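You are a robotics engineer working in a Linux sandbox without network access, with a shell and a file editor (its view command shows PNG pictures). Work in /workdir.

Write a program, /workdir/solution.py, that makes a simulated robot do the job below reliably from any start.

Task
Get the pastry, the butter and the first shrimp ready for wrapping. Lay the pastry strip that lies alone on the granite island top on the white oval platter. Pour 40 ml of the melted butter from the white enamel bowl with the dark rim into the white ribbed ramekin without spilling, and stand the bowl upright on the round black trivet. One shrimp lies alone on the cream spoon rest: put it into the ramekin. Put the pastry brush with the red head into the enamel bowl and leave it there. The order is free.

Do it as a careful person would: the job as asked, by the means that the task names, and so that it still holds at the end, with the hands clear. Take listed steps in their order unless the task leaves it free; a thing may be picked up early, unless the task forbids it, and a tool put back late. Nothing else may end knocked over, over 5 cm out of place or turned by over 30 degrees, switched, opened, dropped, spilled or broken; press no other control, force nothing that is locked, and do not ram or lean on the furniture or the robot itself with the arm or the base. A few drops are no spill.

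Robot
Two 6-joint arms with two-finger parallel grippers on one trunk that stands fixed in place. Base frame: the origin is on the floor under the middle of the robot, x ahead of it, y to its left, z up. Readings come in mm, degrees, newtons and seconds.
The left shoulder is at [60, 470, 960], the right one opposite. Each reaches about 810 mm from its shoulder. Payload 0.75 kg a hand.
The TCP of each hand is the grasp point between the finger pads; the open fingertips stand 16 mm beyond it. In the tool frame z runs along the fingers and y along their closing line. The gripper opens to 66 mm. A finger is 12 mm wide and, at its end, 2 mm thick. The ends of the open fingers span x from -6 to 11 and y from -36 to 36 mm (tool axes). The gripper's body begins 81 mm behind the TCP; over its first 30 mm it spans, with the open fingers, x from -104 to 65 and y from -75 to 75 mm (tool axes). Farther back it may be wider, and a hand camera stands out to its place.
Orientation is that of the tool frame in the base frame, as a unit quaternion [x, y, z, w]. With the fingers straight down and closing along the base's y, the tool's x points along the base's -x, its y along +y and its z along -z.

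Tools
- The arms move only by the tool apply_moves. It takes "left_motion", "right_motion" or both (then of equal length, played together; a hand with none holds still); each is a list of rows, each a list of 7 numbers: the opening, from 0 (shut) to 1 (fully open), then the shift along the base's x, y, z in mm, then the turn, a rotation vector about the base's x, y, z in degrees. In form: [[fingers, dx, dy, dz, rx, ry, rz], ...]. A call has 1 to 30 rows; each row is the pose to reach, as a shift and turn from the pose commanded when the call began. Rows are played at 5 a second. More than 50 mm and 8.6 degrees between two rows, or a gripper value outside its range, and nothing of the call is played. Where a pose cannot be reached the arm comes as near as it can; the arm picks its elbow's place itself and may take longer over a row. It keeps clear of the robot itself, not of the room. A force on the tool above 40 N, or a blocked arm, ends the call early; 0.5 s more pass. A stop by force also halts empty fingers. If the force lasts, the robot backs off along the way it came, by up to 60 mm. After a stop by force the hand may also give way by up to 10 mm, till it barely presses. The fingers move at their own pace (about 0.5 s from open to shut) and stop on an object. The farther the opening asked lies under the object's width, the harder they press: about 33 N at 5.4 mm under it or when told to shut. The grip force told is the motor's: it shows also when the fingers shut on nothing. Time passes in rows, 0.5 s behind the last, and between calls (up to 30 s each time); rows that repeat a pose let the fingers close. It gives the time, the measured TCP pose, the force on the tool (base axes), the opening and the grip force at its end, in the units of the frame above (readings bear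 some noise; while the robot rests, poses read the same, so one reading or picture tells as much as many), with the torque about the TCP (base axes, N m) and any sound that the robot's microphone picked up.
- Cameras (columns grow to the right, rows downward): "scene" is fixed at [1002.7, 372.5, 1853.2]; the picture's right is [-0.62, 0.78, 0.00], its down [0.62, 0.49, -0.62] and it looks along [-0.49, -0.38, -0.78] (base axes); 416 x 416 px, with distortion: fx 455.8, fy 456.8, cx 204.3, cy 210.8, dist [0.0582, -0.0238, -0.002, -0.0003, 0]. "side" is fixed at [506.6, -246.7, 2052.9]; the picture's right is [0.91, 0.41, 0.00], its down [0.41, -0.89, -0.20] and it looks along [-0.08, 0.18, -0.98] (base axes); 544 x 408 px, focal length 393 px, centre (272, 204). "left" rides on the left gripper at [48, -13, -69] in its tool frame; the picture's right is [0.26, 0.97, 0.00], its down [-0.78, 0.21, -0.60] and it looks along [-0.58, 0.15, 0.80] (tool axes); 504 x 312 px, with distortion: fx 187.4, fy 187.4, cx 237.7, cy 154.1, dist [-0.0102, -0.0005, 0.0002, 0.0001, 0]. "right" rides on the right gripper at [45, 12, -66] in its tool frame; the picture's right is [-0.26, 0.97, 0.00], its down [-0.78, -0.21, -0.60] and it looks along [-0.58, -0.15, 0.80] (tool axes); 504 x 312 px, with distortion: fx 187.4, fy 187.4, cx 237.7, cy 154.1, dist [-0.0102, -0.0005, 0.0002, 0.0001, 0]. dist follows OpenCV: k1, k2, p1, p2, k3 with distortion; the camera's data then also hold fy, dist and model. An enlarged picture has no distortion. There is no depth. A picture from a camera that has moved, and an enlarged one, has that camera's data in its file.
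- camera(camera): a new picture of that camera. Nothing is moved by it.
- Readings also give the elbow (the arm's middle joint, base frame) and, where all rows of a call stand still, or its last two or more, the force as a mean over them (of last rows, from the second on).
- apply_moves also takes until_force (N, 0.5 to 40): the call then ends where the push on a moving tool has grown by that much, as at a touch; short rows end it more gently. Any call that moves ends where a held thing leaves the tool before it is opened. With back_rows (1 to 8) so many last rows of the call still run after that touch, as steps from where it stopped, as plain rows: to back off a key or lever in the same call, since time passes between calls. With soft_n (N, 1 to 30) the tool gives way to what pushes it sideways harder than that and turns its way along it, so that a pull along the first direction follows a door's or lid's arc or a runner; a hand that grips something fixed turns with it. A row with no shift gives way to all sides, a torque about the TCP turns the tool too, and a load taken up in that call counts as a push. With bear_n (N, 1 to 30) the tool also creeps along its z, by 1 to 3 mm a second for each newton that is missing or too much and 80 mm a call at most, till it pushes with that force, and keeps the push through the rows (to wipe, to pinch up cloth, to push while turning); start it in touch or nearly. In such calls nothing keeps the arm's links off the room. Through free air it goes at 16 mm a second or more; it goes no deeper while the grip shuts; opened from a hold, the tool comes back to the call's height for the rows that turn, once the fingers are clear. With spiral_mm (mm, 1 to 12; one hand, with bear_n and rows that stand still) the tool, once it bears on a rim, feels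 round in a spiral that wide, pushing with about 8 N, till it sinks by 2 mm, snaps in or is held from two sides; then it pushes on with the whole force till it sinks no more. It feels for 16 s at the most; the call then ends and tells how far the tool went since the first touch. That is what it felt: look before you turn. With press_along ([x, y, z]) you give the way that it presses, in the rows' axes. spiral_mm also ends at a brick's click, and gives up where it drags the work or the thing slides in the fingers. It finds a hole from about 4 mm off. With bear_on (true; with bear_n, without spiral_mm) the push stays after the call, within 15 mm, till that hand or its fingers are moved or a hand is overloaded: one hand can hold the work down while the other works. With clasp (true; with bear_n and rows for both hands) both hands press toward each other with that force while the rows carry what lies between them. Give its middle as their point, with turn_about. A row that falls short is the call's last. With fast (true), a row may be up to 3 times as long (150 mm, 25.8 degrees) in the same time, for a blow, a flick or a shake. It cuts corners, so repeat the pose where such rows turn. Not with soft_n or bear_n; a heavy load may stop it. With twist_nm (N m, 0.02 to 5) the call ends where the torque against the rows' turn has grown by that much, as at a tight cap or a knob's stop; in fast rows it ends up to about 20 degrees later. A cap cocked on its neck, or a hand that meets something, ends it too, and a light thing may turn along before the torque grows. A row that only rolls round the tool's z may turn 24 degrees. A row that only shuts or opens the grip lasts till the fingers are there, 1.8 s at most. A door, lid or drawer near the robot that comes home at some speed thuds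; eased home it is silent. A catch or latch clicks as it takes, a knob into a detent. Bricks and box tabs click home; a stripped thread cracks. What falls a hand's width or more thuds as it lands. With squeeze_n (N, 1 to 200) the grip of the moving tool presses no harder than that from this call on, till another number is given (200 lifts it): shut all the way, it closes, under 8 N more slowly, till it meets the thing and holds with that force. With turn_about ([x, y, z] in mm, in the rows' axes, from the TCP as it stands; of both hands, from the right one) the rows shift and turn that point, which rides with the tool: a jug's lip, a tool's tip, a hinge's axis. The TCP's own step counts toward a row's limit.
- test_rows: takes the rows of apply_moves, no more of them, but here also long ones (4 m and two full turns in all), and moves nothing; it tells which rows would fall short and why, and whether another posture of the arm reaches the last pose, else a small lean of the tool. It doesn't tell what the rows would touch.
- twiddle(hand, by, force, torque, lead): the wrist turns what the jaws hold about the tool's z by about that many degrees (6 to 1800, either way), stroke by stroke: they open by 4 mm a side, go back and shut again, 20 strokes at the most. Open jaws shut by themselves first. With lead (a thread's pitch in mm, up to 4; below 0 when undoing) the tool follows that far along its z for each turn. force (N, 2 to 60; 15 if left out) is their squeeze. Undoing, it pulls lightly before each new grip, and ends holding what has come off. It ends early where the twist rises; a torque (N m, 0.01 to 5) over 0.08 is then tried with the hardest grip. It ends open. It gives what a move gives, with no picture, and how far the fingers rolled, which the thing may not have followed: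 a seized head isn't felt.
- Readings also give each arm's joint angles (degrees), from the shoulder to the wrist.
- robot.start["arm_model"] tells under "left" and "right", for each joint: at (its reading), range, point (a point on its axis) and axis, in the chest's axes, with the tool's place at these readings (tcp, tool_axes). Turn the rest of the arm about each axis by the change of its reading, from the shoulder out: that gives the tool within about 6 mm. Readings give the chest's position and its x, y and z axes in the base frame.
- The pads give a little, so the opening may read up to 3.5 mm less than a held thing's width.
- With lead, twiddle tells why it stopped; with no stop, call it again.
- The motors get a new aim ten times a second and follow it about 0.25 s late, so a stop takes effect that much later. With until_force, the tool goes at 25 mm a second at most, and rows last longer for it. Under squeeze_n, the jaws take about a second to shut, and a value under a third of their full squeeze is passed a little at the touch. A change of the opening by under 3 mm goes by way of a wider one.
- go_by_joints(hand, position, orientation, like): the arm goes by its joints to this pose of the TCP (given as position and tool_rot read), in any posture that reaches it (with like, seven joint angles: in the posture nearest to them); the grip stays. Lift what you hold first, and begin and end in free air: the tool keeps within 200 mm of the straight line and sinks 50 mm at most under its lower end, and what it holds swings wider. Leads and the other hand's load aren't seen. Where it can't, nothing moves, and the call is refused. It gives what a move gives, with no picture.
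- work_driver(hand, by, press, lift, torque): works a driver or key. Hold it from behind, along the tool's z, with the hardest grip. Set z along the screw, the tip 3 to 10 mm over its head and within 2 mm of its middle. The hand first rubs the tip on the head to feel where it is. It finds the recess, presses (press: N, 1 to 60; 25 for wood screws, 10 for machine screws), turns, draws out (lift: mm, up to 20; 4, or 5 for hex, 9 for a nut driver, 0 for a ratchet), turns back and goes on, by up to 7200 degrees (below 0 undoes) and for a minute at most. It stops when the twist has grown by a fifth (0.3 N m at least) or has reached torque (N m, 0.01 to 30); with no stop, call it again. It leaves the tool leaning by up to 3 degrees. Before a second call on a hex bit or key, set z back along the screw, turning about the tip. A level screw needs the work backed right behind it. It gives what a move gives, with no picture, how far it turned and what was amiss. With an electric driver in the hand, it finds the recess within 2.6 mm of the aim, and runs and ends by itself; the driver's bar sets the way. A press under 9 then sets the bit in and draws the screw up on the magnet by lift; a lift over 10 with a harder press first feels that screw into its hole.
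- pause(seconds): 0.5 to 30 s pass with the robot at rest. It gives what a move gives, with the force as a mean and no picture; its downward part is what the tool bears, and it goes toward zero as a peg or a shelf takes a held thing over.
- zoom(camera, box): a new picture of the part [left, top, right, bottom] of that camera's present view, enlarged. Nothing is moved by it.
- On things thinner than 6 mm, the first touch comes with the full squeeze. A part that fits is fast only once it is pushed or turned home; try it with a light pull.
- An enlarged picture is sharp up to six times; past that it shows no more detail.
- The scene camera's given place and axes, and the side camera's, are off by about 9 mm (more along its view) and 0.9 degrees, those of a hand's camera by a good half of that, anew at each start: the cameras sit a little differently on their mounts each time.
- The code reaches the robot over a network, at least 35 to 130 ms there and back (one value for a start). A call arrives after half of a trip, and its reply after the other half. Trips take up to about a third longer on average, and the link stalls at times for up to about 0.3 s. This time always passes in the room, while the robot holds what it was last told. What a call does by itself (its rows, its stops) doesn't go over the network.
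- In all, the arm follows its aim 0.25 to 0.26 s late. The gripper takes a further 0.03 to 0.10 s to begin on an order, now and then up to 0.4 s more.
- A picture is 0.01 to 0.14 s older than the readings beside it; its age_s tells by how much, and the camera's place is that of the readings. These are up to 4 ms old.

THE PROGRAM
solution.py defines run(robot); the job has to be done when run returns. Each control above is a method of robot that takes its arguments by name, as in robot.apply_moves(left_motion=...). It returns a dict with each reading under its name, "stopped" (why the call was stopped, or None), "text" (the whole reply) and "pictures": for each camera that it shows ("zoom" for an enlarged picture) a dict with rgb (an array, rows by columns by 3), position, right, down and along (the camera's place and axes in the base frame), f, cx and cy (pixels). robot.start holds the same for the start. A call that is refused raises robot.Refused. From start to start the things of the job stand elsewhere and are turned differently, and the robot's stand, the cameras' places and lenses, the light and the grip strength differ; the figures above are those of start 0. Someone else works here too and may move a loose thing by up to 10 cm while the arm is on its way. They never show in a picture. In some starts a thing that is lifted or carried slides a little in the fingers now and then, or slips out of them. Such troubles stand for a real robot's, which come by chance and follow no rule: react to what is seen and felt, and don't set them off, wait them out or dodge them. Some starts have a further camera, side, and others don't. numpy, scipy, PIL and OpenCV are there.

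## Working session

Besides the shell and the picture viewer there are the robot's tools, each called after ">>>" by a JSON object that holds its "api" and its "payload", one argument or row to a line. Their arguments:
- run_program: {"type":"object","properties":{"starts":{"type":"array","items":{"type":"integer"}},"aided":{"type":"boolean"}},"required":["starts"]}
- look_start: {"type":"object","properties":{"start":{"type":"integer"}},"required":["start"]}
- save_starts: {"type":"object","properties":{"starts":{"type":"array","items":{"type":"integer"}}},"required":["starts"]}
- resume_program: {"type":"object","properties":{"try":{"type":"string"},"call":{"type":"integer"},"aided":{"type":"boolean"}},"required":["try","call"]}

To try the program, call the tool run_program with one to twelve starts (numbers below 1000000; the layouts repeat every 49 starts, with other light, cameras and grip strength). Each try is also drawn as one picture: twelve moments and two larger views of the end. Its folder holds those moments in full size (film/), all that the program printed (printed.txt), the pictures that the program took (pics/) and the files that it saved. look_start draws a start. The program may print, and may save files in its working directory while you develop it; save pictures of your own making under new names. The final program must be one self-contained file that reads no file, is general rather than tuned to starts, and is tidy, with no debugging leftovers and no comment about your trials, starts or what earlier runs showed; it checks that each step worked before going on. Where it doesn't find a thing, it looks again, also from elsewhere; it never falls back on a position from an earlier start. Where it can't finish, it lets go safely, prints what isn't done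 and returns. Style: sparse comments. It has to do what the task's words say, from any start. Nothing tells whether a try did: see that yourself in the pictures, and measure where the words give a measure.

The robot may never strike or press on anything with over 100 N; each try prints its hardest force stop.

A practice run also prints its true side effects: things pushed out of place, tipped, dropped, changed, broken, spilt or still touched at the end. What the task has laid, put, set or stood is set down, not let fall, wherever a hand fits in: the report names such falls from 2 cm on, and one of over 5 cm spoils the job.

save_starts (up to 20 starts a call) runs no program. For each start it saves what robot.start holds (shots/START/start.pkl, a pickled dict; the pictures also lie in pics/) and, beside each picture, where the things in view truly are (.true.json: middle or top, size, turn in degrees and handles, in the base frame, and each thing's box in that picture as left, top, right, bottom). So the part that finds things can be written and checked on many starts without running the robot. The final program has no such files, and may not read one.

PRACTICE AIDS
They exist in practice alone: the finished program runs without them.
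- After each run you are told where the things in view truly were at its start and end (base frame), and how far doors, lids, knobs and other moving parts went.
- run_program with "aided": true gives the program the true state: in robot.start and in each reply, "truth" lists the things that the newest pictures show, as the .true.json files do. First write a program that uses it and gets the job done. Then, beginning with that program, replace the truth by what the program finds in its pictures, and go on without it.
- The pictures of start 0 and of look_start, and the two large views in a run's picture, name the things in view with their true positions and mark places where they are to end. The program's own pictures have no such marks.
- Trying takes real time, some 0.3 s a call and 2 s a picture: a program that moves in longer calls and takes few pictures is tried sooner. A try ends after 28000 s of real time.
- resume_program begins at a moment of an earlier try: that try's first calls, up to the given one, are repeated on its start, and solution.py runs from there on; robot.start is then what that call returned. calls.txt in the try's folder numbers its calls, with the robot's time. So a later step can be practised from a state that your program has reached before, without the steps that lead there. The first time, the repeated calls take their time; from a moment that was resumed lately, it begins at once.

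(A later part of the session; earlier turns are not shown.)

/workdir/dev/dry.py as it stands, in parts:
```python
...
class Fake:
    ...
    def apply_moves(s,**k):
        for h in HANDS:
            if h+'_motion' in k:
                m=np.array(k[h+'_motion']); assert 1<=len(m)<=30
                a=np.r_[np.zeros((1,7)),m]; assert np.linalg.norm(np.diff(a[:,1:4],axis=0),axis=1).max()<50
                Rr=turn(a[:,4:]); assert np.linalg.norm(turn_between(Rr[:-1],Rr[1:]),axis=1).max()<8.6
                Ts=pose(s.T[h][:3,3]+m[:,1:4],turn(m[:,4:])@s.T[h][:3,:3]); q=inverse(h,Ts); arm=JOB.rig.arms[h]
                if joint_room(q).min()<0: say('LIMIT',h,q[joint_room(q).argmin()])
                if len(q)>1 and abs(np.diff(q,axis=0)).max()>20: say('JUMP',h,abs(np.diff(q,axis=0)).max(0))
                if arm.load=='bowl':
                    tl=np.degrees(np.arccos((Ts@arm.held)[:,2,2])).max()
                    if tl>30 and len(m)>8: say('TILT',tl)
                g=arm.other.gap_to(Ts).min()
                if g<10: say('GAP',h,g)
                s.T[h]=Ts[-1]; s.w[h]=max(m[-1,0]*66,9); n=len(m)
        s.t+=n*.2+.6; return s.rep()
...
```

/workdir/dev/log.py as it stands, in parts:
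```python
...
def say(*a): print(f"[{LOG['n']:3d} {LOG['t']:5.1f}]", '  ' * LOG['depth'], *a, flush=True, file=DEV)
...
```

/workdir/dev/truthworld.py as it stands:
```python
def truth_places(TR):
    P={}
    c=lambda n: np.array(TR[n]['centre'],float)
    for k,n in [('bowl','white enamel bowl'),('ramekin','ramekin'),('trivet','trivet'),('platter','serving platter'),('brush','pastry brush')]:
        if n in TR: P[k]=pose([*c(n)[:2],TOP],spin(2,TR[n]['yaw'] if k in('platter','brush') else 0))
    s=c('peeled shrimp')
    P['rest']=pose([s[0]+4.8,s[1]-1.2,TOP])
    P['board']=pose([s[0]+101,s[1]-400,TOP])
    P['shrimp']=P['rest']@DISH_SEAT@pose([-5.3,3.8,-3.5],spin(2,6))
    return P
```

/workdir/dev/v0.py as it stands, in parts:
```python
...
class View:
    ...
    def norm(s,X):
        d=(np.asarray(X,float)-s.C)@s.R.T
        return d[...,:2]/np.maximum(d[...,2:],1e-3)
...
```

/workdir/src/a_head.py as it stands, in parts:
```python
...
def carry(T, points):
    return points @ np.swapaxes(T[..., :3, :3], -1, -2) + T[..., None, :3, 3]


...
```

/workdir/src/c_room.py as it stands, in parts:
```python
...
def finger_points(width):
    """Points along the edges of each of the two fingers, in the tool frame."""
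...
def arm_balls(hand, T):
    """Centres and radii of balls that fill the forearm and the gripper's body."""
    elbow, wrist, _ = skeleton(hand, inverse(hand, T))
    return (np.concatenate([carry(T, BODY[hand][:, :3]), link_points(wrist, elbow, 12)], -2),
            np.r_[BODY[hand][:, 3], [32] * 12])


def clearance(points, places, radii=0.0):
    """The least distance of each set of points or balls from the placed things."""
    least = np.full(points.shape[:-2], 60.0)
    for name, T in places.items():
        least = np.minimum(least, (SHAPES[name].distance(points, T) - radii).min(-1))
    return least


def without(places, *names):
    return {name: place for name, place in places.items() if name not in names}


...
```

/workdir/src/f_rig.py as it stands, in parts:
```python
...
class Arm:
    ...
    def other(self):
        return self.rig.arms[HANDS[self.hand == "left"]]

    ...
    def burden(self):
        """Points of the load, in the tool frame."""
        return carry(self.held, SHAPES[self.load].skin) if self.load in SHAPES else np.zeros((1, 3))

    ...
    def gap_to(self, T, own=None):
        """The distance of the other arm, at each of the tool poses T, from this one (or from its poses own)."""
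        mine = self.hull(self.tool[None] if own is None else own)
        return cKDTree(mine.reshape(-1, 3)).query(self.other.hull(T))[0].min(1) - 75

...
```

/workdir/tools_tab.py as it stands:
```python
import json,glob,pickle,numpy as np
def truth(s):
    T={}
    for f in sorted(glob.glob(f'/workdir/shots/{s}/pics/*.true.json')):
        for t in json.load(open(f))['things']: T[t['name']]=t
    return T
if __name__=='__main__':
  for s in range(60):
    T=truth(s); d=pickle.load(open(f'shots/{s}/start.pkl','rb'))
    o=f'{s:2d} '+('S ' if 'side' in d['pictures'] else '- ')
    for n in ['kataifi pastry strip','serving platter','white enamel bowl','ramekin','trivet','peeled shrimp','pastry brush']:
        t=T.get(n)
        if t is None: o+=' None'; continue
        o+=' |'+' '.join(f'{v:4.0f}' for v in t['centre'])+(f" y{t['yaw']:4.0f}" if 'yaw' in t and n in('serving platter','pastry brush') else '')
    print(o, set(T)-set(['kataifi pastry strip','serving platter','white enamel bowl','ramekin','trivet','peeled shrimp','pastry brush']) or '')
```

```bash
cd /workdir; cat src/g_plan.py; cat src/c_room.py
```

```text
# ---------------------------------------------------------------- planning

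Plan = collections.namedtuple("Plan", "score hand pose place", defaults=(None, None, None))
NO_PLAN = Plan(-np.inf)
FINGERTIPS = np.array([2.5, 0, 16])
HOVER = 5.0  # flat things are planned with the fingertips this far over the ground, which is then felt for


def combinations(*values):
    return [a.ravel() for a in np.meshgrid(*values, indexing="ij")]


def best(plans, purpose=None):
    plan = max([NO_PLAN, *plans], key=lambda plan: plan.score)
    if purpose and plan.pose is None and plan.place is None:
        raise Failed(f"there is no room or reach to {purpose}")
    return plan


def comfort(hand, T):
    """0 for poses far from the joints' limits and from a stretched elbow, down to minus infinity out of reach."""
    q = inverse(hand, T)
    slack = np.minimum(3 * joint_room(q), q[..., 2] - 25)
    return np.where(slack > 4, 2 * np.log(np.clip(slack, 4, 30) / 30), -np.inf)


def spare(hand, T, width, places):
    """By how much the arm keeps farther from things than it needs to."""
    centres, radii = arm_balls(hand, T)
    least = np.minimum((centres[..., 2] - radii).min(-1) - TOP, clearance(centres, places, radii)) - 6
    free = least > -2
    fingers = carry(T[free], np.concatenate(finger_points(width)))
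    least[free] = np.min([least[free], clearance(fingers, without(places, "rest")) - 4,
                          3 * clearance(fingers, only(places, "rest")) - 3], 0)
    return least


def safety(hand, T, width, places, heights=(0, 14, 45)):
    """0 for poses that the arm comes down to with room to spare, down to minus infinity if it would touch."""
    room = np.full(len(T), 12.0)
    for height in heights:
        free = room > -2
        room[free] = np.minimum(room[free], spare(hand, above(hand, T[free], height), width, places))
    return np.where(room > -2, np.interp(room, [-2, 0, 4, 12], [-8.5, -3, -0.5, 0]), -np.inf)


def ranked(hand, T, merit, width, places, count=1):
    """The indices and scores of the best tool poses, best first."""
    bound = merit + comfort(hand, T)
    order, score = np.argsort(-bound)[:np.isfinite(bound).sum()], np.full(len(T), -np.inf)
    for first in range(0, len(order), 300):
        part = order[first:first + 300]
        score[part] = bound[part] + safety(hand, T[part], width, places)
        if (score > bound[part[-1]] - 0.5).sum() >= count:
            break
    top = np.argsort(-score)[:min(count, np.isfinite(score).sum())]
    return zip(top, score[top])


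def plan_put(hand, held, spots, merit, width, places):
    """The best of the poses spots for a thing that has the pose held in the tool frame."""
    T = spots @ np.linalg.inv(held)
    return best(Plan(score, hand, T[i], spots[i]) for i, score in ranked(hand, T, merit, width, places))


def pinches(skews, banks):
    """Tool poses with the fingertips' middle at the origin that close across x, with their skew and bank."""
    skew, bank, lean, flip = combinations(skews, banks, np.arange(-75.0, 76, 3), [0.0, 180])
    return pose(np.zeros(3), spin(2, skew) @ spin(0, bank) @ attitude(0, lean, flip)) @ pose(-FINGERTIPS), skew, bank


def flat_pinches(point, along, places):
    """Pinches across a flat thing, with the fingertips just over what it lies on; their merits and skews."""
    grips, skew, _ = pinches(np.arange(-20.0, 21, 10), [0.0])
    T = pose([*point[:2], ground(point, places) + HOVER], spin(2, along)) @ grips
    T[:, 2, 3] += 6.5 * abs(T[:, 2, 0])
    return T, -(skew / 10) ** 2 - 3 * (1 + T[:, 2, 2]), skew


def rim_grips(radius, height, flare, slant, side):
    """Tool poses in a vessel's frame that pinch its wall at bearing 0, slanting along the wall."""
    return pose([radius, 0, height], spin(1, flare) @ spin(0, slant) @ spin(1, 180) @ spin(2, side))


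def around(place, step):
    yaw = np.arange(0.0, 360, step)
    return place @ pose(np.zeros(3), spin(2, yaw))


def plan_viewpoint(arm, point, places, distances, elevation, azimuth=None, others=None):
    """A pose from which a hand's camera sees a point, clear of the other arm (at the poses others)."""
    wanted = elevation, distances[0]
    around_it, elevation, roll, aside, distance = combinations(
        np.arange(0.0, 360, 15), wanted[0] + np.arange(-30, 13, 6.0), np.arange(0.0, 360, 30), [12.0, 22], distances)
    sight = attitude(around_it + 180, 90 - elevation, roll)
    R = sight @ spin(1, aside)
    T = pose(point - distance[:, None] * sight[:, :, 2] - R @ arm.mount[:3, 3], R)
    merit = -abs(elevation - wanted[0]) / 8 - (aside - 12) / 10 - 3 * np.log(distance / wanted[1])
    merit += comfort(arm.hand, T) - abs(arm.joints(T) - arm.q).max(1) / 120
    if azimuth is not None:
        merit -= (wrap(around_it - azimuth) / 25) ** 2 + abs(elevation - wanted[0]) / 4
    order = np.argsort(-merit)[:np.isfinite(merit).sum()]
    for first in range(0, len(order), 100):
        part = order[first:first + 100]
        free = (spare(arm.hand, T[part], FULL_OPENING, places) > 20) & (arm.other.gap_to(T[part], others) > 40)
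        if free.any():
            return Plan(merit[part[free][0]], arm.hand, T[part[free][0]])
    return NO_PLAN


# the pastry strip

STRIP_LENGTH, STRIP_SAG = 212.0, 170.0
DRAPE_LEAD = np.array([170.0, 115, 70, 40, 18, 0])[:, None]  # of the pinch, toward where the free end is to lie
DRAPE_HEIGHT = np.array([205.0, 165, 125, 85, 48, 15])


def plan_strip_grasp(points, places):
    """A pinch near one of the strip's ends; its place is the strip's middle, with x running away from that end."""
    plans = []
    for inset, hand in itertools.product((30, 50, 70), HANDS):
        for spot in strip_ends(points, inset):
            T, merit, _ = flat_pinches(spot[:3, 3], bearing(spot[:3, 0]), places)
            middle = spot @ pose([STRIP_LENGTH / 2 - inset, 0, 0])
            for i, score in ranked(hand, T, merit - (inset - 30) / 15, GRIPS["strip"].opening, places, 3):
                score += plan_drape(hand, np.linalg.inv(T[i]) @ middle, places).score
                plans.append(Plan(score, hand, T[i], middle))
    return best(plans, "take the pastry")


def plan_drape(hand, held, places):
    """The tool poses (place) that draw the hanging strip down onto the platter, and the one to let it go at."""
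    plans, pinch = [], carry(np.linalg.inv(held), FINGERTIPS[None])[0] * [1, 0, 0]
    pitch, yaw = combinations(np.arange(-30.0, 31, 6), [-8.0, 0, 8])
    for way in around(places["platter"] @ pose([0, 0, PLATTER_FLOOR + 3]), 180):
        spots = way @ pose(np.zeros(3), spin(2, yaw)) @ pose(pinch, spin(1, pitch)) @ pose(-pinch)
        end = plan_put(hand, held, spots, -abs(pitch) / 20 - abs(yaw) / 8, 30, places)
        for share, lean in itertools.product((1, 0.6, 0.2), (0, 12, 24, 36)) if end.hand else ():
            outward = lean * DRAPE_LEAD / DRAPE_LEAD[0] * unit(np.cross(end.pose[:3, 3] - SHOULDER[hand], UP))
            path = pose(end.pose[:3, 3] + share * DRAPE_LEAD * way[:3, 0], turn(outward) @ end.pose[:3, :3])
            path = above(hand, path, DRAPE_HEIGHT)
            strain = comfort(hand, path).min() - comfort(hand, end.pose)
            plans.append(Plan(end.score + strain - 10 * (1 - share) - lean / 30, hand, end.pose, path))
    return best(plans)


# the bowl

def bowl_pose(rim_centre, yaw, way, tilt):
    """The bowl at carrying height, tipped toward the bearing way."""
    R = spin(2, way) @ spin(1, tilt) @ spin(2, yaw - way)
    p = rim_centre - BOWL_HEIGHT * R[..., 2]
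    p[..., 2] = CARRY_HEIGHT - (R[..., 2, :] @ SHAPES["bowl"].skin.T).min(-1)
    return pose(p, R)


def pouring(ramekin, yaw, way, tilt):
    """The bowl tipped with its lip just short of the ramekin's middle."""
    back = 16 + BOWL_RIM * np.cos(np.radians(tilt))
    return bowl_pose(ramekin[:3, 3] - back[..., None] * heading(way), yaw, way, tilt)


def plan_pour(hand, held, places):
    """The score, the bowl's yaw and the bearing to pour toward, facing the other hand's camera."""
    way, offset = combinations(np.arange(-60.0, 61, 10), np.arange(90.0, 151, 15))
    score = -(way / 30) ** 2 - ((offset - 120) / 30) ** 2
    side = 1 if hand == "right" else -1
    way = side * (150 + way)
    for tilt in (25, 45, 62):
        bowls = pouring(places["ramekin"], way + side * offset, way, np.full(len(way), tilt))
        T = bowls @ np.linalg.inv(held)
        score += (comfort(hand, T) + safety(hand, T, 6, without(places, "bowl"), [0])) / 2
        score -= np.maximum(STRETCHED + 4 - inverse(hand, T)[:, 2], 0) / 3
        score[clearance(carry(bowls, SHAPES["bowl"].skin), without(places, "bowl")) < 8] = -np.inf
    i = score.argmax()
    return score[i], way[i] + side * offset[i], way[i]


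def plan_bowl_stand(hand, held, yaw, places):
    spots = around(places["trivet"] @ pose([0, 0, TRIVET_HEIGHT]), 10)
    merit = -abs(wrap(bearing(spots[:, :3, 0]) - yaw)) / 60
    return plan_put(hand, held, spots, merit, GRIPS["bowl"].opening, without(places, "bowl"))


def bowl_grip(hand, slant, side):
    return rim_grips(73.4, 60.4, BOWL_FLARE, slant * (1 if hand == "right" else -1), side)


def plan_bowl_grasp(places):
    """A pinch of the bowl's wall from which it can be poured and then stood on the trivet."""
    plans, bowls = [], around(places["bowl"], 5)
    for hand, slant, side in itertools.product(HANDS, (40, 25, 10), (-90, 90)):
        grip = bowl_grip(hand, slant, side)
        score, yaw, _ = plan_pour(hand, np.linalg.inv(grip), places)
        score += plan_bowl_stand(hand, np.linalg.inv(grip), yaw, places).score - (40 - slant) / 20
        merit = score - abs(wrap(bearing(bowls[:, :3, 0]) - yaw)) / 60
        plans.append(plan_put(hand, np.linalg.inv(grip), bowls, merit, GRIPS["bowl"].opening, places))
    return best(plans)


# the shrimp and the ramekin

RAMEKIN_LIFT, RAMEKIN_PLAY = 12.0, 40.0  # how high it is carried, and how far from its place it may be left


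def shrimp_grasps(places):
    """The best pinches across the shrimp's body, were the ramekin not there; place is where the pinch turns it."""
    grips, skew, bank = pinches(np.arange(-32, 33, 8.0), np.arange(-24, 25, 8.0))
    i, depth = combinations(range(1, 12), [4.0, 2.0, 0.0])
    upright = spin(2, bearing(np.gradient(SHRIMP, axis=0))[i]) @ spin(0, 180 * (places["shrimp"][2, 2] < 0))
    spots = places["shrimp"] @ pose(SHRIMP[i], upright) @ pose(-depth[:, None] * UP)
    T = (spots[:, None] @ grips).reshape(-1, 4, 4)
    merit = -((skew / 21) ** 2 + (bank / 21) ** 2 + (0.15 * (4 - depth) ** 2 + 0.07 * (i - 5.5) ** 2)[:, None]).ravel()
    plans = []
    for hand in HANDS:
        for k, _ in ranked(hand, T, merit, GRIPS["shrimp"].opening, without(places, "shrimp", "ramekin"), 200):
            spot, turned = spots[k // len(grips)], pose(np.zeros(3), spin(2, skew[k % len(grips)]))
            plans.append(Plan(merit[k], hand, T[k], spot @ turned @ np.linalg.inv(spot) @ places["shrimp"]))
    return plans


def free_grasps(grasps, places, count):
    for hand, group in itertools.groupby(grasps, lambda plan: plan.hand):
        merit, _, T, turned = map(np.array, zip(*group))
        for i, score in ranked(hand, T, merit, GRIPS["shrimp"].opening, without(places, "shrimp"), count):
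            yield Plan(score, hand, T[i], turned[i])


def plan_shrimp_grasp(grasps, places):
    """The best pinch with which the shrimp can also be put into the ramekin."""
    return best(Plan(score + plan_shrimp_put(hand, np.linalg.inv(T) @ turned, places).score / 2, hand, T, turned)
                for score, hand, T, turned in free_grasps(grasps, places, 4))


def plan_shrimp_put(hand, held, places):
    yaw, roll, pitch, drop = combinations(np.arange(0.0, 360, 15), *[np.arange(-36.0, 37, 12)] * 2, np.arange(0, 31, 6))
    R = spin(2, yaw) @ spin(0, roll + 180 * (held[2, 2] > 0)) @ spin(1, pitch)
    body = SHRIMP @ np.swapaxes(R, 1, 2)
    p = places["ramekin"][:3, 3] - R @ SHRIMP_MIDDLE
    p[:, 2] = places["ramekin"][2, 3] + RAMEKIN_FLOOR + 8 + drop - body[..., 2].min(1)
    fall = drop + body[..., 2].mean(1) - body[..., 2].min(1)
    return plan_put(hand, held, pose(p, R), -(fall / 12) ** 2, 24, without(places, "shrimp"))


def plan_ramekin_move(target, places):
    """A pinch of the ramekin's rim with which it can be set down at the target."""
    slant, side, depth = combinations(np.arange(-52.0, 53, 4), [-90.0, 90], [4.0, 1, -2])
    ahead = (FINGERTIPS[2] * np.sin(np.radians(slant)) - depth * np.tan(np.radians(slant))) / 2  # the pads' middle
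    grips = pose(-np.c_[0 * depth, ahead, depth]) @ rim_grips(42, RAMEKIN_HEIGHT, 0, slant, side)
    grips = grips @ pose(FINGERTIPS * [-1, 0, 0])
    T = (around(places["ramekin"], 10)[:, None] @ grips).reshape(-1, 4, 4)
    shift, width, plans = target - places["ramekin"][:3, 3], GRIPS["ramekin"].opening, []
    for hand in HANDS:
        merit = comfort(hand, shifted(T, shift)) - np.tile(abs(slant) / 40 + (4 - depth) / 4, 36)
        for share, height in ((1, 0), (0.5, RAMEKIN_LIFT)):
            free = np.isfinite(merit)
            merit[free] += safety(hand, shifted(T[free], share * shift), width, without(places, "ramekin"), [height])
        plans += [Plan(score, hand, T[i], places["ramekin"]) for i, score in ranked(hand, T, merit, width, places)]
    return best(plans)


def plan_room(places, rough, fine):
    """Where the ramekin had best stand for an act; rough and fine give that act's plan for a set of places."""
    home, options = places["ramekin"], []
    for distance, way in zip(*combinations([22, 33, 60, 80, 100, 125], np.arange(0, 360, 15))):
        path = shifted(home, np.linspace(15, distance, 5)[:, None] * heading(way))
        if clearance(carry(path, SHAPES["ramekin"].skin), without(places, "ramekin")).min() > 6:
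            cost = distance / 100 + 0.7 * (distance > RAMEKIN_PLAY)
            options.append((rough({**places, "ramekin": path[-1]}).score - cost, cost, path[-1]))
    plans = [Plan(fine(places).score, place=home)]
    for bound, cost, spot in sorted(options, key=lambda option: -option[0]):
        if bound > best(plans).score + 0.5 and (len(plans) < 9 or best(plans) is NO_PLAN):
            score = fine({**places, "ramekin": spot}).score - cost
            if np.isfinite(score):
                plans.append(Plan(score + plan_ramekin_move(spot[:3, 3], places).score / 2, place=spot))
    return max(plans, key=lambda plan: plan.score).place[:3, 3]


def room_for_shrimp(places):
    grasps = shrimp_grasps(places)
    return plan_room(places, lambda moved: best(free_grasps(grasps, moved, 1)),
                     lambda moved: plan_shrimp_grasp(grasps, moved))


def room_for_pouring(places):
    if plan_bowl_grasp(places).score > -4:
        return places["ramekin"][:3, 3]
    hand = min(HANDS, key=lambda hand: np.linalg.norm(places["bowl"][:3, 3] - SHOULDER[hand]))
    held = np.linalg.inv(bowl_grip(hand, 35, 90))
    return plan_room(places, lambda moved: Plan(plan_pour(hand, held, moved)[0]), plan_bowl_grasp)


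# the brush

def plan_brush_put(hand, held, places):
    """The head on the bowl's floor, the handle over its rim."""
    pitch, roll = combinations([34.0, 29, 39, 44], [0.0, -9, 9, -18, 18])
    tip = [28, 0, 7] + (2 * np.maximum(34 - pitch, 0) + abs(roll) / 4)[:, None] * UP
    spots = around(places["bowl"], 10)[:, None] @ pose(tip, spin(1, pitch) @ spin(0, roll)) @ pose([-BRUSH_LENGTH, 0, 0])
    merit = np.tile(-abs(pitch - 34) / 4 - abs(roll) / 7, len(spots))
    return plan_put(hand, held, spots.reshape(-1, 4, 4), merit, 34, without(places, "brush"))


def plan_brush_grasp(places):
    plans, brush = [], places["brush"]
    for hand, along in itertools.product(HANDS, (-58, -74)):
        pinch = brush[:3, 3] + along * brush[:3, 0]
        T, merit, skew = flat_pinches(pinch, bearing(brush[:3, 0]), places)
        merit -= abs(along + 58) / 20
        for i, score in ranked(hand, T, merit, GRIPS["brush"].opening, without(places, "brush"), 15):
            turned = pose(pinch, spin(2, skew[i])) @ shifted(brush, -pinch)
            score += plan_brush_put(hand, np.linalg.inv(shifted(T[i], -HOVER * UP)) @ turned, places).score
            plans.append(Plan(score, hand, T[i], turned))
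    return best(plans, "take the brush")


# ---------------------------------------------------------------- shapes and clearances

class Turned:
    """A solid of revolution, given by its (radius, height) outline; squash narrows it along y."""

    def __init__(self, outline, squash=1.0):
        self.outline, self.squash = np.array(outline, float), squash
        image = np.ones((720, 560), np.uint8)
        cv2.fillPoly(image, [np.round(2 * self.outline + [0, 200]).astype(np.int32)], 0)
        outside, inside = (cv2.distanceTransform(i, cv2.DIST_L2, 5) for i in (image, 1 - image))
        self.table = (outside - inside) / 2

    def distance(self, p):
        r = np.hypot(p[..., 0], p[..., 1] / self.squash)
        rows, columns = np.clip(2 * p[..., 2] + 200.5, 0, 719), np.minimum(2 * r + 0.5, 559)
        return self.table[rows.astype(int), columns.astype(int)] * self.squash ** 0.3

    def skin(self):
        return np.concatenate([ring(r, z, 24) for r, z in self.outline if r]) * [1, self.squash, 1]


class Block:
    def __init__(self, low, high):
        self.low, self.high = np.array(low, np.float32), np.array(high, np.float32)

    def distance(self, p):
        out = np.maximum(self.low - p, p - self.high)
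        return np.linalg.norm(np.maximum(out, 0), axis=-1) + np.minimum(out.max(-1), 0)

    def skin(self):
        return np.array(list(itertools.product(*map(np.linspace, self.low, self.high, (5, 2, 2)))), float)


class Solid:
    """A thing's parts; seat is their frame within the thing's frame."""

    def __init__(self, *parts, seat=np.eye(4)):
        self.parts, self.seat = parts, seat
        self.skins = [carry(seat, part.skin()) for part in parts]
        self.skin = np.concatenate(self.skins)

    def distance(self, points, T):
        T = (T @ self.seat).astype(np.float32)
        local = (points.astype(np.float32) - T[:3, 3]) @ T[:3, :3]
        return np.min([part.distance(local) for part in self.parts], 0)


def ring(radius, z, count=72):
    return radius * heading(np.arange(count) * 360 / count) + [0, 0, z]


BOWL_RIM, BOWL_HEIGHT, BOWL_FLARE = 79.0, 76.0, 13.0
RAMEKIN_HEIGHT, RAMEKIN_BORE, RAMEKIN_FLOOR = 46.5, 39.0, 8.5
PLATTER_LENGTH, PLATTER_OVAL, PLATTER_FLOOR = 150.0, 0.69, 6.0
TRIVET_RADIUS, TRIVET_HEIGHT = 90.0, 18.0
DISH_RADIUS, DISH_SEAT = 47.0, pose([0, 0, 24], spin(1, -16.6))
BRUSH_LENGTH = 103.0
BOARD_HEIGHT = 38.0

SHAPES = {
    "bowl": Solid(Turned([(0, 0), (40, 0), (51, 11), (60, 24), (68.5, 41), (73, 61), (81, 73), (81, 78), (76, 78),
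                          (70, 61), (65, 41), (57, 25), (48, 13), (38, 4), (0, 4)])),
    "ramekin": Solid(Turned([(0, 0), (45, 0), (45, 46.5), (40, 46.5), (39, 8.5), (0, 8.5)])),
    "platter": Solid(Turned([(0, 0), (105, 0), (150, 24), (150, 28), (146, 28), (103, 6), (0, 6)], PLATTER_OVAL)),
    "trivet": Solid(Turned([(0, 0), (90, 0), (90, 18), (0, 18)])),
    "rest": Solid(Turned([(0, -16), (29, -16), (47.5, -2), (47.5, 0.5), (44.5, 0.5), (28, -12.5), (0, -12.5)]),
                  Block((45, -14, -6), (115, 14, 2)), seat=DISH_SEAT),
    "shrimp": Solid(Block((-29, -22, -7), (8, -3, 7)), Block((2, -8, -7), (21, 33, 7))),
    "brush": Solid(Block((-103, -10, 0), (45, 10, 11)), Block((45, -18, 0), (103, 18, 11))),
    "board": Solid(Block((0, 0, 0), (400, 620, BOARD_HEIGHT))),
}


def finger_points(width):
    """Points along the edges of each of the two fingers, in the tool frame."""
    z = np.r_[16:-44:-3.5, -48:-72:-6]
    low, high, thick = (np.interp(-z, [-16, 20, 55], v) for v in ([-4, -14, -27], [9, 18, 29], [2, 16, 31]))
    middle = (low + high) / 2
    edges = [(low, 0), (middle, 0), (high, 0), (low, thick), (middle, thick), (high, thick)]
    return [np.concatenate([np.c_[x, side * (width / 2 + t + 0 * z), z] for x, t in edges]) for side in (-1, 1)]


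def body_balls(hand):
    """Balls (x, y, z, radius) that fill the gripper's body and its two camera mounts."""
    y = np.linspace(-69, 69, 13)
    rail = [np.c_[np.interp(abs(y), [15, 69], x), y, 0 * y + z, 0 * y + 8]
            for z, ends in ((-77, ([-16, -14], [0, 0], [15, 12])), (-89, ([-31, -16], [28, 14])),
                            (-98, ([-32, -14], [20, 12]))) for x in ends]
    side = 12.5 if hand == "right" else -12.5
    others = [(52, side, -81, 15), (38, side, -87, 8), (-97, -9, -114, 22), (-97, 9, -114, 22), (-76, -9, -122, 20),
              (-76, 9, -122, 20), (-50, 0, -124, 18)] + [(-3, 0, z, 34) for z in range(-120, -201, -20)]
    return np.concatenate(rail + [others])


BODY = {hand: body_balls(hand) for hand in HANDS}


def link_points(start, end, count):
    return start[..., None, :] + np.linspace(0, 1, count)[:, None] * (end - start)[..., None, :]


def arm_balls(hand, T):
    """Centres and radii of balls that fill the forearm and the gripper's body."""
    elbow, wrist, _ = skeleton(hand, inverse(hand, T))
    return (np.concatenate([carry(T, BODY[hand][:, :3]), link_points(wrist, elbow, 12)], -2),
            np.r_[BODY[hand][:, 3], [32] * 12])


def clearance(points, places, radii=0.0):
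    """The least distance of each set of points or balls from the placed things."""
    least = np.full(points.shape[:-2], 60.0)
    for name, T in places.items():
        least = np.minimum(least, (SHAPES[name].distance(points, T) - radii).min(-1))
    return least


def without(places, *names):
    return {name: place for name, place in places.items() if name not in names}


def only(places, *names):
    return {name: place for name, place in places.items() if name in names}


def ground(points, places):
    """The height of the surface on which a thing would lie at each of the points."""
    height, flat = np.full(points.shape[:-1], TOP), points[..., None, :] * [1, 1, 0]
    for z in TOP + np.arange(0.5, BOARD_HEIGHT):
        height[clearance(flat + z * UP, only(places, "platter", "trivet", "board")) < 0] = z + 0.5
    return height
```

```bash
cd /workdir; ls; d=$(ls -d tries/040*2033* runs/040*2033* */040*2033* 2>/dev/null | head -1); echo $d; ls $d | head -20; sed -n 588,604p $d/calls.txt | cut -c1-400; cat dev/b13.py; cat dev/b12.py; cat dev/log.py | head -60
```

```text
__pycache__
dev
dev.txt
mk.sh
mont.py
old
pics
runs
shots
solution.py
src
start0
tools_mont.py
tools_tab.py
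runs/040_start2033
calls.txt
film
film.png
pics
printed.txt
solution.py
588 693.5 s apply_moves
589 695.9 s apply_moves
590 695.9 s zoom
591 696.0 s zoom
592 696.1 s zoom
593 699.8 s apply_moves
594 701.0 s apply_moves
595 707.7 s apply_moves
596 712.3 s apply_moves
597 712.4 s zoom
598 712.4 s zoom
599 712.5 s zoom
600 712.6 s zoom
601 714.0 s apply_moves
602 715.4 s apply_moves
603 720.6 s apply_moves
604 721.4 s go_by_joints
from PIL import Image, ImageDraw
import glob,os,sys,json
import numpy as np
rows=[]
for a in sys.argv[1:]:
    s,lo,hi,*k=a.split(':'); lo,hi=int(lo),int(hi); d=f'/workdir/runs/{s}'
    L=[l.split() for l in open(d+'/calls.txt') if l[0].isdigit()]; calls=[l[-1] for l in L]
    files=sorted((f for f in glob.glob(d+'/pics/*.png') if not os.path.basename(f).startswith('000_')),key=lambda f:(int(os.path.basename(f).split('_')[0]),f))
    file=dict(zip([n+1 for n,c in enumerate(calls) if c in('camera','zoom')],files))
    first={os.path.basename(f)[4:-5]:json.load(open(f))['position'] for f in glob.glob(d+'/pics/000_*.json')}
    for n in file:
        if lo<=n<=hi:
            p=json.load(open(file[n][:-4]+'.json'))['position']; cam=next((c for c in ('scene','side') if np.allclose(first[c],p,atol=1)),'hand')
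            if not k or cam in k[0].split(','): rows.append((file[n],f"{s[-4:]} {n} {L[n-1][1]}s {cam} {np.round(p).astype(int) if cam=='hand' else ''}"))
C=7; S=250; W=Image.new('RGB',(C*S,-(-len(rows)//C)*S))
for i,(f,l) in enumerate(rows):
    im=Image.open(f).convert('RGB'); im.thumbnail((S,S)); W.paste(im,(i%C*S,i//C*S)); ImageDraw.Draw(W).text((i%C*S+2,i//C*S+2),l,fill=(0,255,0))
W.save('/tmp/a.png'); print(len(rows))
exec(open('/workdir/dev/rep.py').read())
import json
from multiprocessing import Pool
st=pickle.load(open('/workdir/shots/0/start.pkl','rb'))
MOUNT={h:np.linalg.inv(told(st,h))@View(st['pictures'][h],h).told for h in HANDS}
def one(d):
    calls=[l.split()[-1] for l in open(d+'/calls.txt') if l[0].isdigit()]
    files=sorted((f for f in glob.glob(d+'/pics/*.png') if not os.path.basename(f).startswith('000_')),key=lambda f:(int(os.path.basename(f).split('_')[0]),f))
    ns=[n for n,c in enumerate(calls) if c in('camera','zoom')]; file=dict(zip(ns,files)); assert len(ns)==len(files)
    first={os.path.basename(f)[4:-5]:json.load(open(f)) for f in glob.glob(d+'/pics/000_*.json')}
    def load(n,hand=None):
        f=file[n]; p=json.load(open(f[:-4]+'.json')); p['rgb']=np.array(Image.open(f).convert('RGB'))
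        name=hand or next(k for k in first if k not in HANDS and np.allclose(first[k]['position'],p['position'],atol=1))
        v=View(p,name)
        if hand: v.tool=v.told@np.linalg.inv(MOUNT[hand]); v.q=inverse(hand,v.tool)
        return v
    k=next(n for n in ns if calls[n]=='camera'); fixed={}
    for n in ns:
        if n<k:
            v=load(n); fixed.setdefault(v.name,[]).append(v)
            for h in HANDS: v.hide(h,forward(h,PARK*MIRROR[h]),66)
    shots=[load(n,HANDS[i%2]) for i,n in enumerate([n for n in ns if n>=k][:14])]
    for a,b in zip(shots[::2],shots[1::2]):
        for v in (a,b):
            for w in (a,b): v.hide(w.name,w.tool,66)
    cal=Calibration(list(fixed)); cal.fit(fixed,shots)
    n=max(n for n in ns if calls[n-1]=='pause'); v=load(n,'left'); v.T=cal.camera_pose(v)
    c=on_plane(v.T,((v.size/2-v.centre)/v.f)[None],TOP+25)[0]
    o=OUTLINES['ramekin']; T,s,seen=o.find([v],pose([*c[:2],TOP]),(30,30))[0]
    T=o.refine([v],T,[4,4,0,0,0,0],(8,5,3,2)); ml=butter_volume(v,T)
    print(os.path.basename(d),f'{ml:.1f} ml',f'support {s:.2f}',list(fixed),flush=True)
    return v.rgb,f'{d[-4:]} {ml:.1f}'
with Pool(4) as P: R=P.map(one,sorted(glob.glob(f'/workdir/runs/{sys.argv[1]}_*')))
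tile([r[0] for r in R],'/tmp/a.png',6,230,[r[1] for r in R])


# ======== development logging
import pickle, time, functools, sys, traceback
np.set_printoptions(linewidth=220, suppress=True, precision=1)
LOG = {'calls': [], 'views': [], 'events': [], 'n': 0, 't': 0.0, 'depth': 0, 'truth': {}}
def _strip(r):
    r = dict(r); r['pictures'] = {k: {a: b for a, b in p.items() if a != 'rgb'} for k, p in r.get('pictures', {}).items()}
    return r
DEV = open('dev.txt', 'w')
def say(*a): print(f"[{LOG['n']:3d} {LOG['t']:5.1f}]", '  ' * LOG['depth'], *a, flush=True, file=DEV)
class Recorder:
    def __init__(s, robot): s._r = robot; s.start = robot.start; s.Refused = robot.Refused; LOG['start'] = _strip(robot.start)
    def __getattr__(s, name):
        def call(**kw):
            LOG['n'] += 1
            try: r = getattr(s._r, name)(**kw)
            except s.Refused as e:
                LOG['calls'].append((name, kw, str(e))); say('REFUSED', name, e); raise
            LOG['calls'].append((name, kw, _strip(r))); LOG['t'] = r.get('t', LOG['t'])
            for t in r.get('truth', []): LOG['truth'][t['name']] = t
            if r.get('stopped'): say('STOPPED', r['stopped'], {h: (r[h + '_ft_force'], r[h + '_joint angles']) for h in HANDS})
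            for l in r['text'].split('\n'):
                if any(w in l for w in ('short', 'sound', 'heard', 'thud', 'slip', 'slid', 'itself')): say('TEXT', l)
            return r
        return call
def _fmt(o):
    if isinstance(o, Plan): return f"Plan({o.score:.1f} {o.hand} {_fmt(o.pose)} | {_fmt(o.place)})"
    if isinstance(o, Arm): return o.hand
    if isinstance(o, np.ndarray):
        if o.shape == (4, 4): return f"<{o[:3, 3]} x{bearing(o[:3, 0]):.0f} z{np.degrees(np.arccos(np.clip(o[2, 2], -1, 1))):.0f}/{bearing(o[:3, 2]):.0f}>"
        return str(o) if o.size <= 6 else f"pts{len(o)}@{o.reshape(-1, o.shape[-1]).mean(0)}"
    if isinstance(o, (float, np.floating)): return f"{o:.2f}"
    if isinstance(o, (list, tuple)):
        if o and isinstance(o[0], View): return 'views:' + ','.join(v.name[:2] for v in o)
        return '(' + ', '.join(_fmt(x) for x in o[:4]) + ')'
    if isinstance(o, dict): return '{..}'
    if isinstance(o, (Job, Scene, Rig, Calibration)): return ''
    return str(o)[:60]
def trace_fn(owner, name, enter=False, extra=None):
    f = owner[name] if isinstance(owner, dict) else getattr(owner, name)
    @functools.wraps(f)
    def g(*a, **k):
        head = f"{name}({' '.join(filter(None, (_fmt(x) for x in a)))})"
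        if enter: say('>', head); LOG['depth'] += 1
        t0 = time.process_time()
        try: r = f(*a, **k)
        except Failed as e:
            if not hasattr(e, 'said'): say('FAILED in', name, e); LOG.setdefault('fails', []).append(f"{LOG['n']} {name}: {str(e)[:50]}")
            e.said = 1; raise
        finally: LOG['depth'] -= enter
        if not enter or r is not None or extra: say(head if not enter else '< ' + name, '->', _fmt(r), extra(r, *a) if extra else '', f'{time.process_time() - t0:.0f}s' if time.process_time() - t0 > 3 else '')
        return r
    if isinstance(owner, dict): owner[name] = g
    else: setattr(owner, name, g)
_support = Outline.support
def _sup(s, views, T):
    r = _support(s, views, T); LOG['sup'] = (T, r); return r
Outline.support = _sup
_find = Outline.find
```

```bash
cd /workdir; cat src/b_kin.py; sed -n 1,89p src/a_head.py; nproc
```

```text
# ---------------------------------------------------------------- kinematics

SHOULDER = {"left": np.array([60.0, 470, 960]), "right": np.array([60.0, -470, 960])}
MIRROR = {"left": np.array([-1, 1, 1, -1, 1, -1]), "right": np.ones(6)}
UPPER, FORE, WRIST, CRANK = 305.85, 300.0, 200.0, 11.23
JOINT_LOW = np.array([-170, -100, 19, -165, 12, -168])
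JOINT_HIGH = np.array([170, 68.5, 170, 165, 123, 168])


def skeleton(hand, q):
    """Elbow, wrist and tool pose at the joint angles q."""
    q = np.asarray(q, float)
    base = spin(2, q[..., 0])
    fore = base @ spin(1, q[..., 1] + q[..., 2])
    R = fore @ spin(2, q[..., 3]) @ spin(1, q[..., 4]) @ spin(2, q[..., 5])
    elbow = SHOULDER[hand] + UPPER * (base @ spin(1, q[..., 1] + CRANK))[..., 2]
    wrist = elbow + FORE * fore[..., 2]
    return elbow, wrist, pose(wrist + WRIST * R[..., 2], R)


def forward(hand, q):
    return skeleton(hand, q)[2]


def inverse(hand, T):
    """Elbow-up joint angles; a pose out of reach gives a straight elbow."""
    w = T[..., :3, 3] - WRIST * T[..., :3, 2] - SHOULDER[hand]
    span = np.linalg.norm(w, axis=-1)
    bend = np.arccos(np.clip((span ** 2 - UPPER ** 2 - FORE ** 2) / (2 * UPPER * FORE), -1, 1))
    tilt = np.arccos(w[..., 2] / span) - np.arctan2(FORE * np.sin(bend), UPPER + FORE * np.cos(bend))
    q = [bearing(w), np.degrees(tilt) - CRANK, np.degrees(bend) + CRANK]
    M = np.swapaxes(spin(2, q[0]) @ spin(1, q[1] + q[2]), -1, -2) @ T[..., :3, :3]
    q += [np.degrees(np.arctan2(M[..., 1, 2], M[..., 0, 2])),
          np.degrees(np.arccos(np.clip(M[..., 2, 2], -1, 1))),
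          np.degrees(np.arctan2(M[..., 2, 1], -M[..., 2, 0]))]
    return np.stack(q, -1)


def joint_room(q):
    return np.minimum(q - JOINT_LOW, JOINT_HIGH - q).min(-1)


def raised(hand, q, height):
    """The joint angles after the shoulder alone has lifted the hand by about that much."""
    reach = np.linalg.norm((forward(hand, q)[..., :3, 3] - SHOULDER[hand])[..., :2], axis=-1)
    return q - np.degrees(height / reach)[..., None] * [0, 1, 0, 0, 0, 0]


def above(hand, T, height):
    return forward(hand, raised(hand, inverse(hand, T), height))
"""Lays the pastry on the platter, pours the butter, puts shrimp and brush in their places.

Units are mm and degrees, in the base frame. Poses are 4 x 4 matrices.
"""
import collections
import contextlib
import copy
import itertools

import cv2
import numpy as np
from scipy.optimize import least_squares
from scipy.spatial import cKDTree
from scipy.spatial.transform import Rotation

HANDS = ("left", "right")
TOP = 914.0  # height of the island top
MIDDLE = np.array([500.0, -70.0, TOP])  # of the part of it that the arms reach
UP = np.array([0.0, 0.0, 1.0])


class Failed(Exception):
    """A step that cannot be completed."""


def unit(v):
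    return v / np.linalg.norm(v, axis=-1, keepdims=True)


def heading(angle):
    a = np.radians(angle)
    return np.stack([np.cos(a), np.sin(a), 0 * a], -1)


def bearing(v):
    return np.degrees(np.arctan2(v[..., 1], v[..., 0]))


def wrap(angle):
    return (angle + 180) % 360 - 180


def spin(axis, angle):
    """Rotation matrices about a base axis, for any array of angles."""
    a = np.radians(np.asarray(angle, float))
    i, j = (axis + 1) % 3, (axis + 2) % 3
    R = np.zeros(a.shape + (3, 3))
    R[..., axis, axis] = 1
    R[..., i, i] = R[..., j, j] = np.cos(a)
    R[..., j, i], R[..., i, j] = np.sin(a), -np.sin(a)
    return R


def turn(vector):
    return Rotation.from_rotvec(vector, degrees=True).as_matrix()


def turn_between(R0, R1):
    return Rotation.from_matrix(R1 @ np.swapaxes(R0, -1, -2)).as_rotvec(degrees=True)


def pose(p, R=np.eye(3)):
    p = np.asarray(p, float)
    T = np.zeros(np.broadcast_shapes(p.shape[:-1], R.shape[:-2]) + (4, 4))
    T[..., :3, :3], T[..., :3, 3], T[..., 3, 3] = R, p, 1
    return T


def nudge(x):
    return pose(x[:3], turn(x[3:]))


def shifted(T, v):
    return pose(v) @ T


def carry(T, points):
    return points @ np.swapaxes(T[..., :3, :3], -1, -2) + T[..., None, :3, 3]


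def blend(T0, T1, steps):
    s = np.asarray(steps, float)[:, None]
    return pose(T0[:3, 3] + s * (T1[:3, 3] - T0[:3, 3]),
                turn(s * turn_between(T0[:3, :3], T1[:3, :3])) @ T0[:3, :3])


def attitude(azimuth, lean, roll=0.0):
    """Fingers leaning from straight down toward the azimuth, then rolled about themselves."""
    return spin(2, azimuth) @ spin(1, 180 - np.asarray(lean, float)) @ spin(2, roll)
2
```

```bash
cd /workdir; python3 - <<'E'
s=open('dev/dry.py').read()
s=s.replace("""                g=arm.other.gap_to(Ts).min()""","""                pl=without(JOB.places,'shrimp'); ce,ra=arm_balls(h,Ts)
                for nm,TT in pl.items():
                    c1=clearance(ce,{nm:TT},ra); c2=clearance(carry(Ts,np.concatenate(finger_points(s.w[h]))),{nm:TT}); c3=clearance(carry(Ts,arm.burden()),{nm:TT})
                    if np.linalg.norm(Ts[-1,:3,3]-s.T[h][:3,3])>60 and min(c1.min(),c2.min(),c3.min())<22: say('NEAR',h,arm.load,nm,f'{c1.min():.0f}@{c1.argmin()} {c2.min():.0f}@{c2.argmin()} {c3.min():.0f}@{c3.argmin()} of {len(m)}')
                if arm.load=='bowl' and len(m)>5: say('BOWL',np.degrees(np.arccos((Ts@arm.held)[:,2,2])).round(0),np.linalg.norm(np.diff((Ts@arm.held)[:,:3,3],axis=0),axis=1).round(0))
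                g=arm.other.gap_to(Ts).min()""")
open('dev/dry.py','w').write(s)
E
for n in 4 24; do (mkdir -p /tmp/d$n; cd /tmp/d$n; OMP_NUM_THREADS=1 python3 /workdir/dev/dry.py $n) & done; wait; grep -n -E "NEAR|BOWL|TILT|GAP|LIMIT|JUMP|FAILED" /tmp/d4/dev.txt | cut -c1-330; echo; sed -n '/put_brush/,$p' /tmp/d24/dev.txt | cut -c1-220
```

```text
t 455.4999999999994 calls 354 fails [] ml 39.1
455.4999999999994 354
t 475.0999999999994 calls 358 fails [] ml 38.9
475.0999999999994 358
38:[106 124.0]      NEAR right None bowl 60@0 10@6 22@6 of 9
43:[116 135.6]    NEAR right bowl trivet 60@0 60@0 20@0 of 16
44:[116 135.6]    BOWL [ 2.  3.  3.  4.  4.  5.  6.  6.  7.  7.  8.  8.  9. 10. 10. 10.] [5. 5. 5. 5. 5. 5. 5. 5. 5. 5. 5. 5. 5. 0. 0.]
48:[123 144.0]    BOWL [10. 10. 10. 11. 12. 13. 14. 15. 16. 18. 19. 21. 23. 24. 26. 26. 26.] [ 0. 10. 10. 11. 11. 11. 11. 11. 11. 11. 12. 12. 12. 12.  0.  0.]
51:[126 152.4]    BOWL [26. 28. 29. 30. 31. 31. 31.] [1. 1. 1. 1. 0. 0.]
71:[161 189.3]    TILT 53.11462370428863
72:[161 189.3]    BOWL [45. 46. 46. 47. 48. 50. 51. 52. 53. 53. 53.] [0. 0. 2. 0. 1. 1. 1. 1. 0. 0.]
75:[165 195.5]    TILT 43.28775039150622
76:[165 195.5]    BOWL [43. 41. 39. 38. 36. 34. 32. 30. 28. 26. 26. 26.] [1. 1. 1. 2. 1. 1. 1. 1. 1. 0. 0.]
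84:[173 208.3]      BOWL [26. 26. 27. 26. 25. 24. 24. 23. 22. 21. 20. 19. 18. 17. 16. 15. 14. 14. 13. 12. 11. 11. 10. 10. 10.  9.  9. 10. 10. 10.] [ 5.  5.  1. 10. 11. 10. 10. 11. 11. 11. 11. 11. 11. 11. 11. 11. 11. 11. 11. 11. 11. 11. 11. 11. 11. 11. 11. 11. 11.]
104:[218 266.7]        NEAR right None ramekin 60@0 21@9 36@9 of 12
126:[270 337.5]      NEAR right shrimp rest 60@0 24@0 13@0 of 30
152:[329 421.7]      NEAR right brush bowl 60@0 60@0 12@5 of 14

[303 390.7]  > put_brush()
[305 394.3]    point_camera(Plan(-0.2 right <[ 299.1 -170.8 1076.7] x-16 z170/97> | None)) -> None  
[307 394.3]    inspect(bowl) -> <[ 295. -159.  932.] x-90 z0/0> (1.00, 1.00)  
[309 398.9]    point_camera(Plan(-0.2 right <[ 493.8 -393.1 1044.4] x-26 z158/-85> | None)) -> None  
[312 398.9]    inspect(brush) -> <[ 494. -457.  914.] x-68 z0/0> (1.00, 1.00)  
[312 398.9]    > take(brush Plan(0.0 right <[ 471.3 -400.9  935. ] x-68 z180/-68> | <[ 494. -457.  914.] x-68 z0/0>) 12.00)
[313 400.1]      set_fingers(right 44) -> None <[ 493.8 -393.1 1044.4] x-26 z158/-85> w44.0 q[  19.   19.   70.  -21.   96. -134.] e[ 0.  -1.4 -0.4 -0.  -0.2  0. ] F[0.5, -0.3, 0.5] 
[316 409.3]      point_camera(Plan(-4.3 left <[ 345.5 -169.9 1088.5] x-115 z116/-67> | None)) -> None  
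[318 415.3]      approach(right <[ 471.3 -400.9  935. ] x-68 z180/-68>) -> None err [-0.  0.  0.] <[ 472.1 -400.8  960. ] x-68 z177/10> w44.0 q[  10.   11.   95.    0.   71. -102.] e[ 0.  -1.4 -0.4 -0.  -0.2  0. ] F[0.5,
[328 425.3]      lower(right 923.00) -> 922.94 <[ 470.5 -401.1  922.9] x-68 z178/-170> w44.0 q[  10.   16.   95.    0.   71. -102.] e[ 0.  -1.4 -0.4 -0.  -0.2  0. ] F[0.5, -0.3, 0.5] 
[329 426.5]      set_fingers(right 0 200) -> None <[ 470.5 -401.1  922.9] x-68 z178/-170> w9 q[  10.   16.   95.    0.   71. -102.] e[ 0.  -1.4 -0.4 -0.  -0.2  0. ] F[0.5, -0.3, 0.5] 
[329 426.5]    < take -> right  
[330 428.9]    regard(right) -> None 0 now <[ 496.  -456.7  979.3] x-68 z9/-170> held <[60.7 -1.1  8.5] x0 z178/102>  
[330 428.9]    > put(right Plan(0.0 right <[ 294.1  -56.3 1038. ] x-90 z146/93> | <[ 295.  -101.6  996.6] x-90 z34/-90>) 34 0)
[332 433.5]      point_camera(Plan(-0.4 left <[ 282.    99.3 1200.5] x-90 z133/-90> | None)) -> None  
[334 440.1]      NEAR right brush bowl 60@0 60@0 20@15 of 22
[335 447.7]      approach(right <[ 294.1  -56.3 1038. ] x-90 z146/93>) -> None err [-0.  -0.1 -0.2] <[ 291.1  -60.1 1062.4] x-89 z143/90> w9 q[ 51.   3.  94.  27.  56. -49.] e[ 0.  -1.4 -0.4 -0.  -0.2  0. ] F[0.5, -0.3, 
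[342 454.7]      lower(right 1037.95) -> 1038.75 <[ 294.   -56.5 1038.7] x-90 z146/93> w9 q[ 51.   6.  94.  27.  56. -49.] e[ 0.  -1.4 -0.4 -0.  -0.2  0. ] F[0.5, -0.3, 0.5] 
[343 455.9]      set_fingers(right 34) -> None <[ 294.   -56.5 1038.7] x-90 z146/93> w34.0 q[ 51.   6.  94.  27.  56. -49.] e[ 0.  -1.4 -0.4 -0.  -0.2  0. ] F[0.5, -0.3, 0.5] 
[346 462.1]  point_camera(Plan(-0.2 right <[ 289.6 -170.3 1076.7] x-61 z170/52> | None)) -> None  
[350 462.1]  inspect(bowl) -> <[ 295. -159.  932.] x-90 z0/0> (1.00, 1.00)  
[354 462.1]  brush_in() -> True  
[358 475.1]  END
```

```bash
cd /workdir; python3 dev/b13.py 040_start2033:590:600 040_start2018:428:436 040_start2013:268:280; sed -n 426,438p runs/040_start2018/calls.txt; sed -n 266,282p runs/040_start2013/calls.txt
```

```text
19
426 490.9 s apply_moves
427 490.9 s zoom
428 491.0 s zoom
429 491.0 s zoom
430 494.3 s apply_moves
431 495.5 s apply_moves
432 502.1 s apply_moves
433 507.7 s apply_moves
434 507.7 s zoom
435 507.8 s zoom
436 507.9 s zoom
437 507.9 s zoom
438 509.3 s apply_moves
266 318.4 s zoom
267 318.5 s zoom
268 318.6 s zoom
269 318.8 s zoom
270 318.9 s zoom
271 319.0 s zoom
272 322.5 s apply_moves
273 324.6 s apply_moves
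274 331.3 s apply_moves
275 338.0 s apply_moves
276 344.6 s apply_moves
277 346.4 s apply_moves
278 346.5 s zoom
279 346.6 s zoom
280 346.7 s zoom
281 346.8 s zoom
282 348.6 s apply_moves
```

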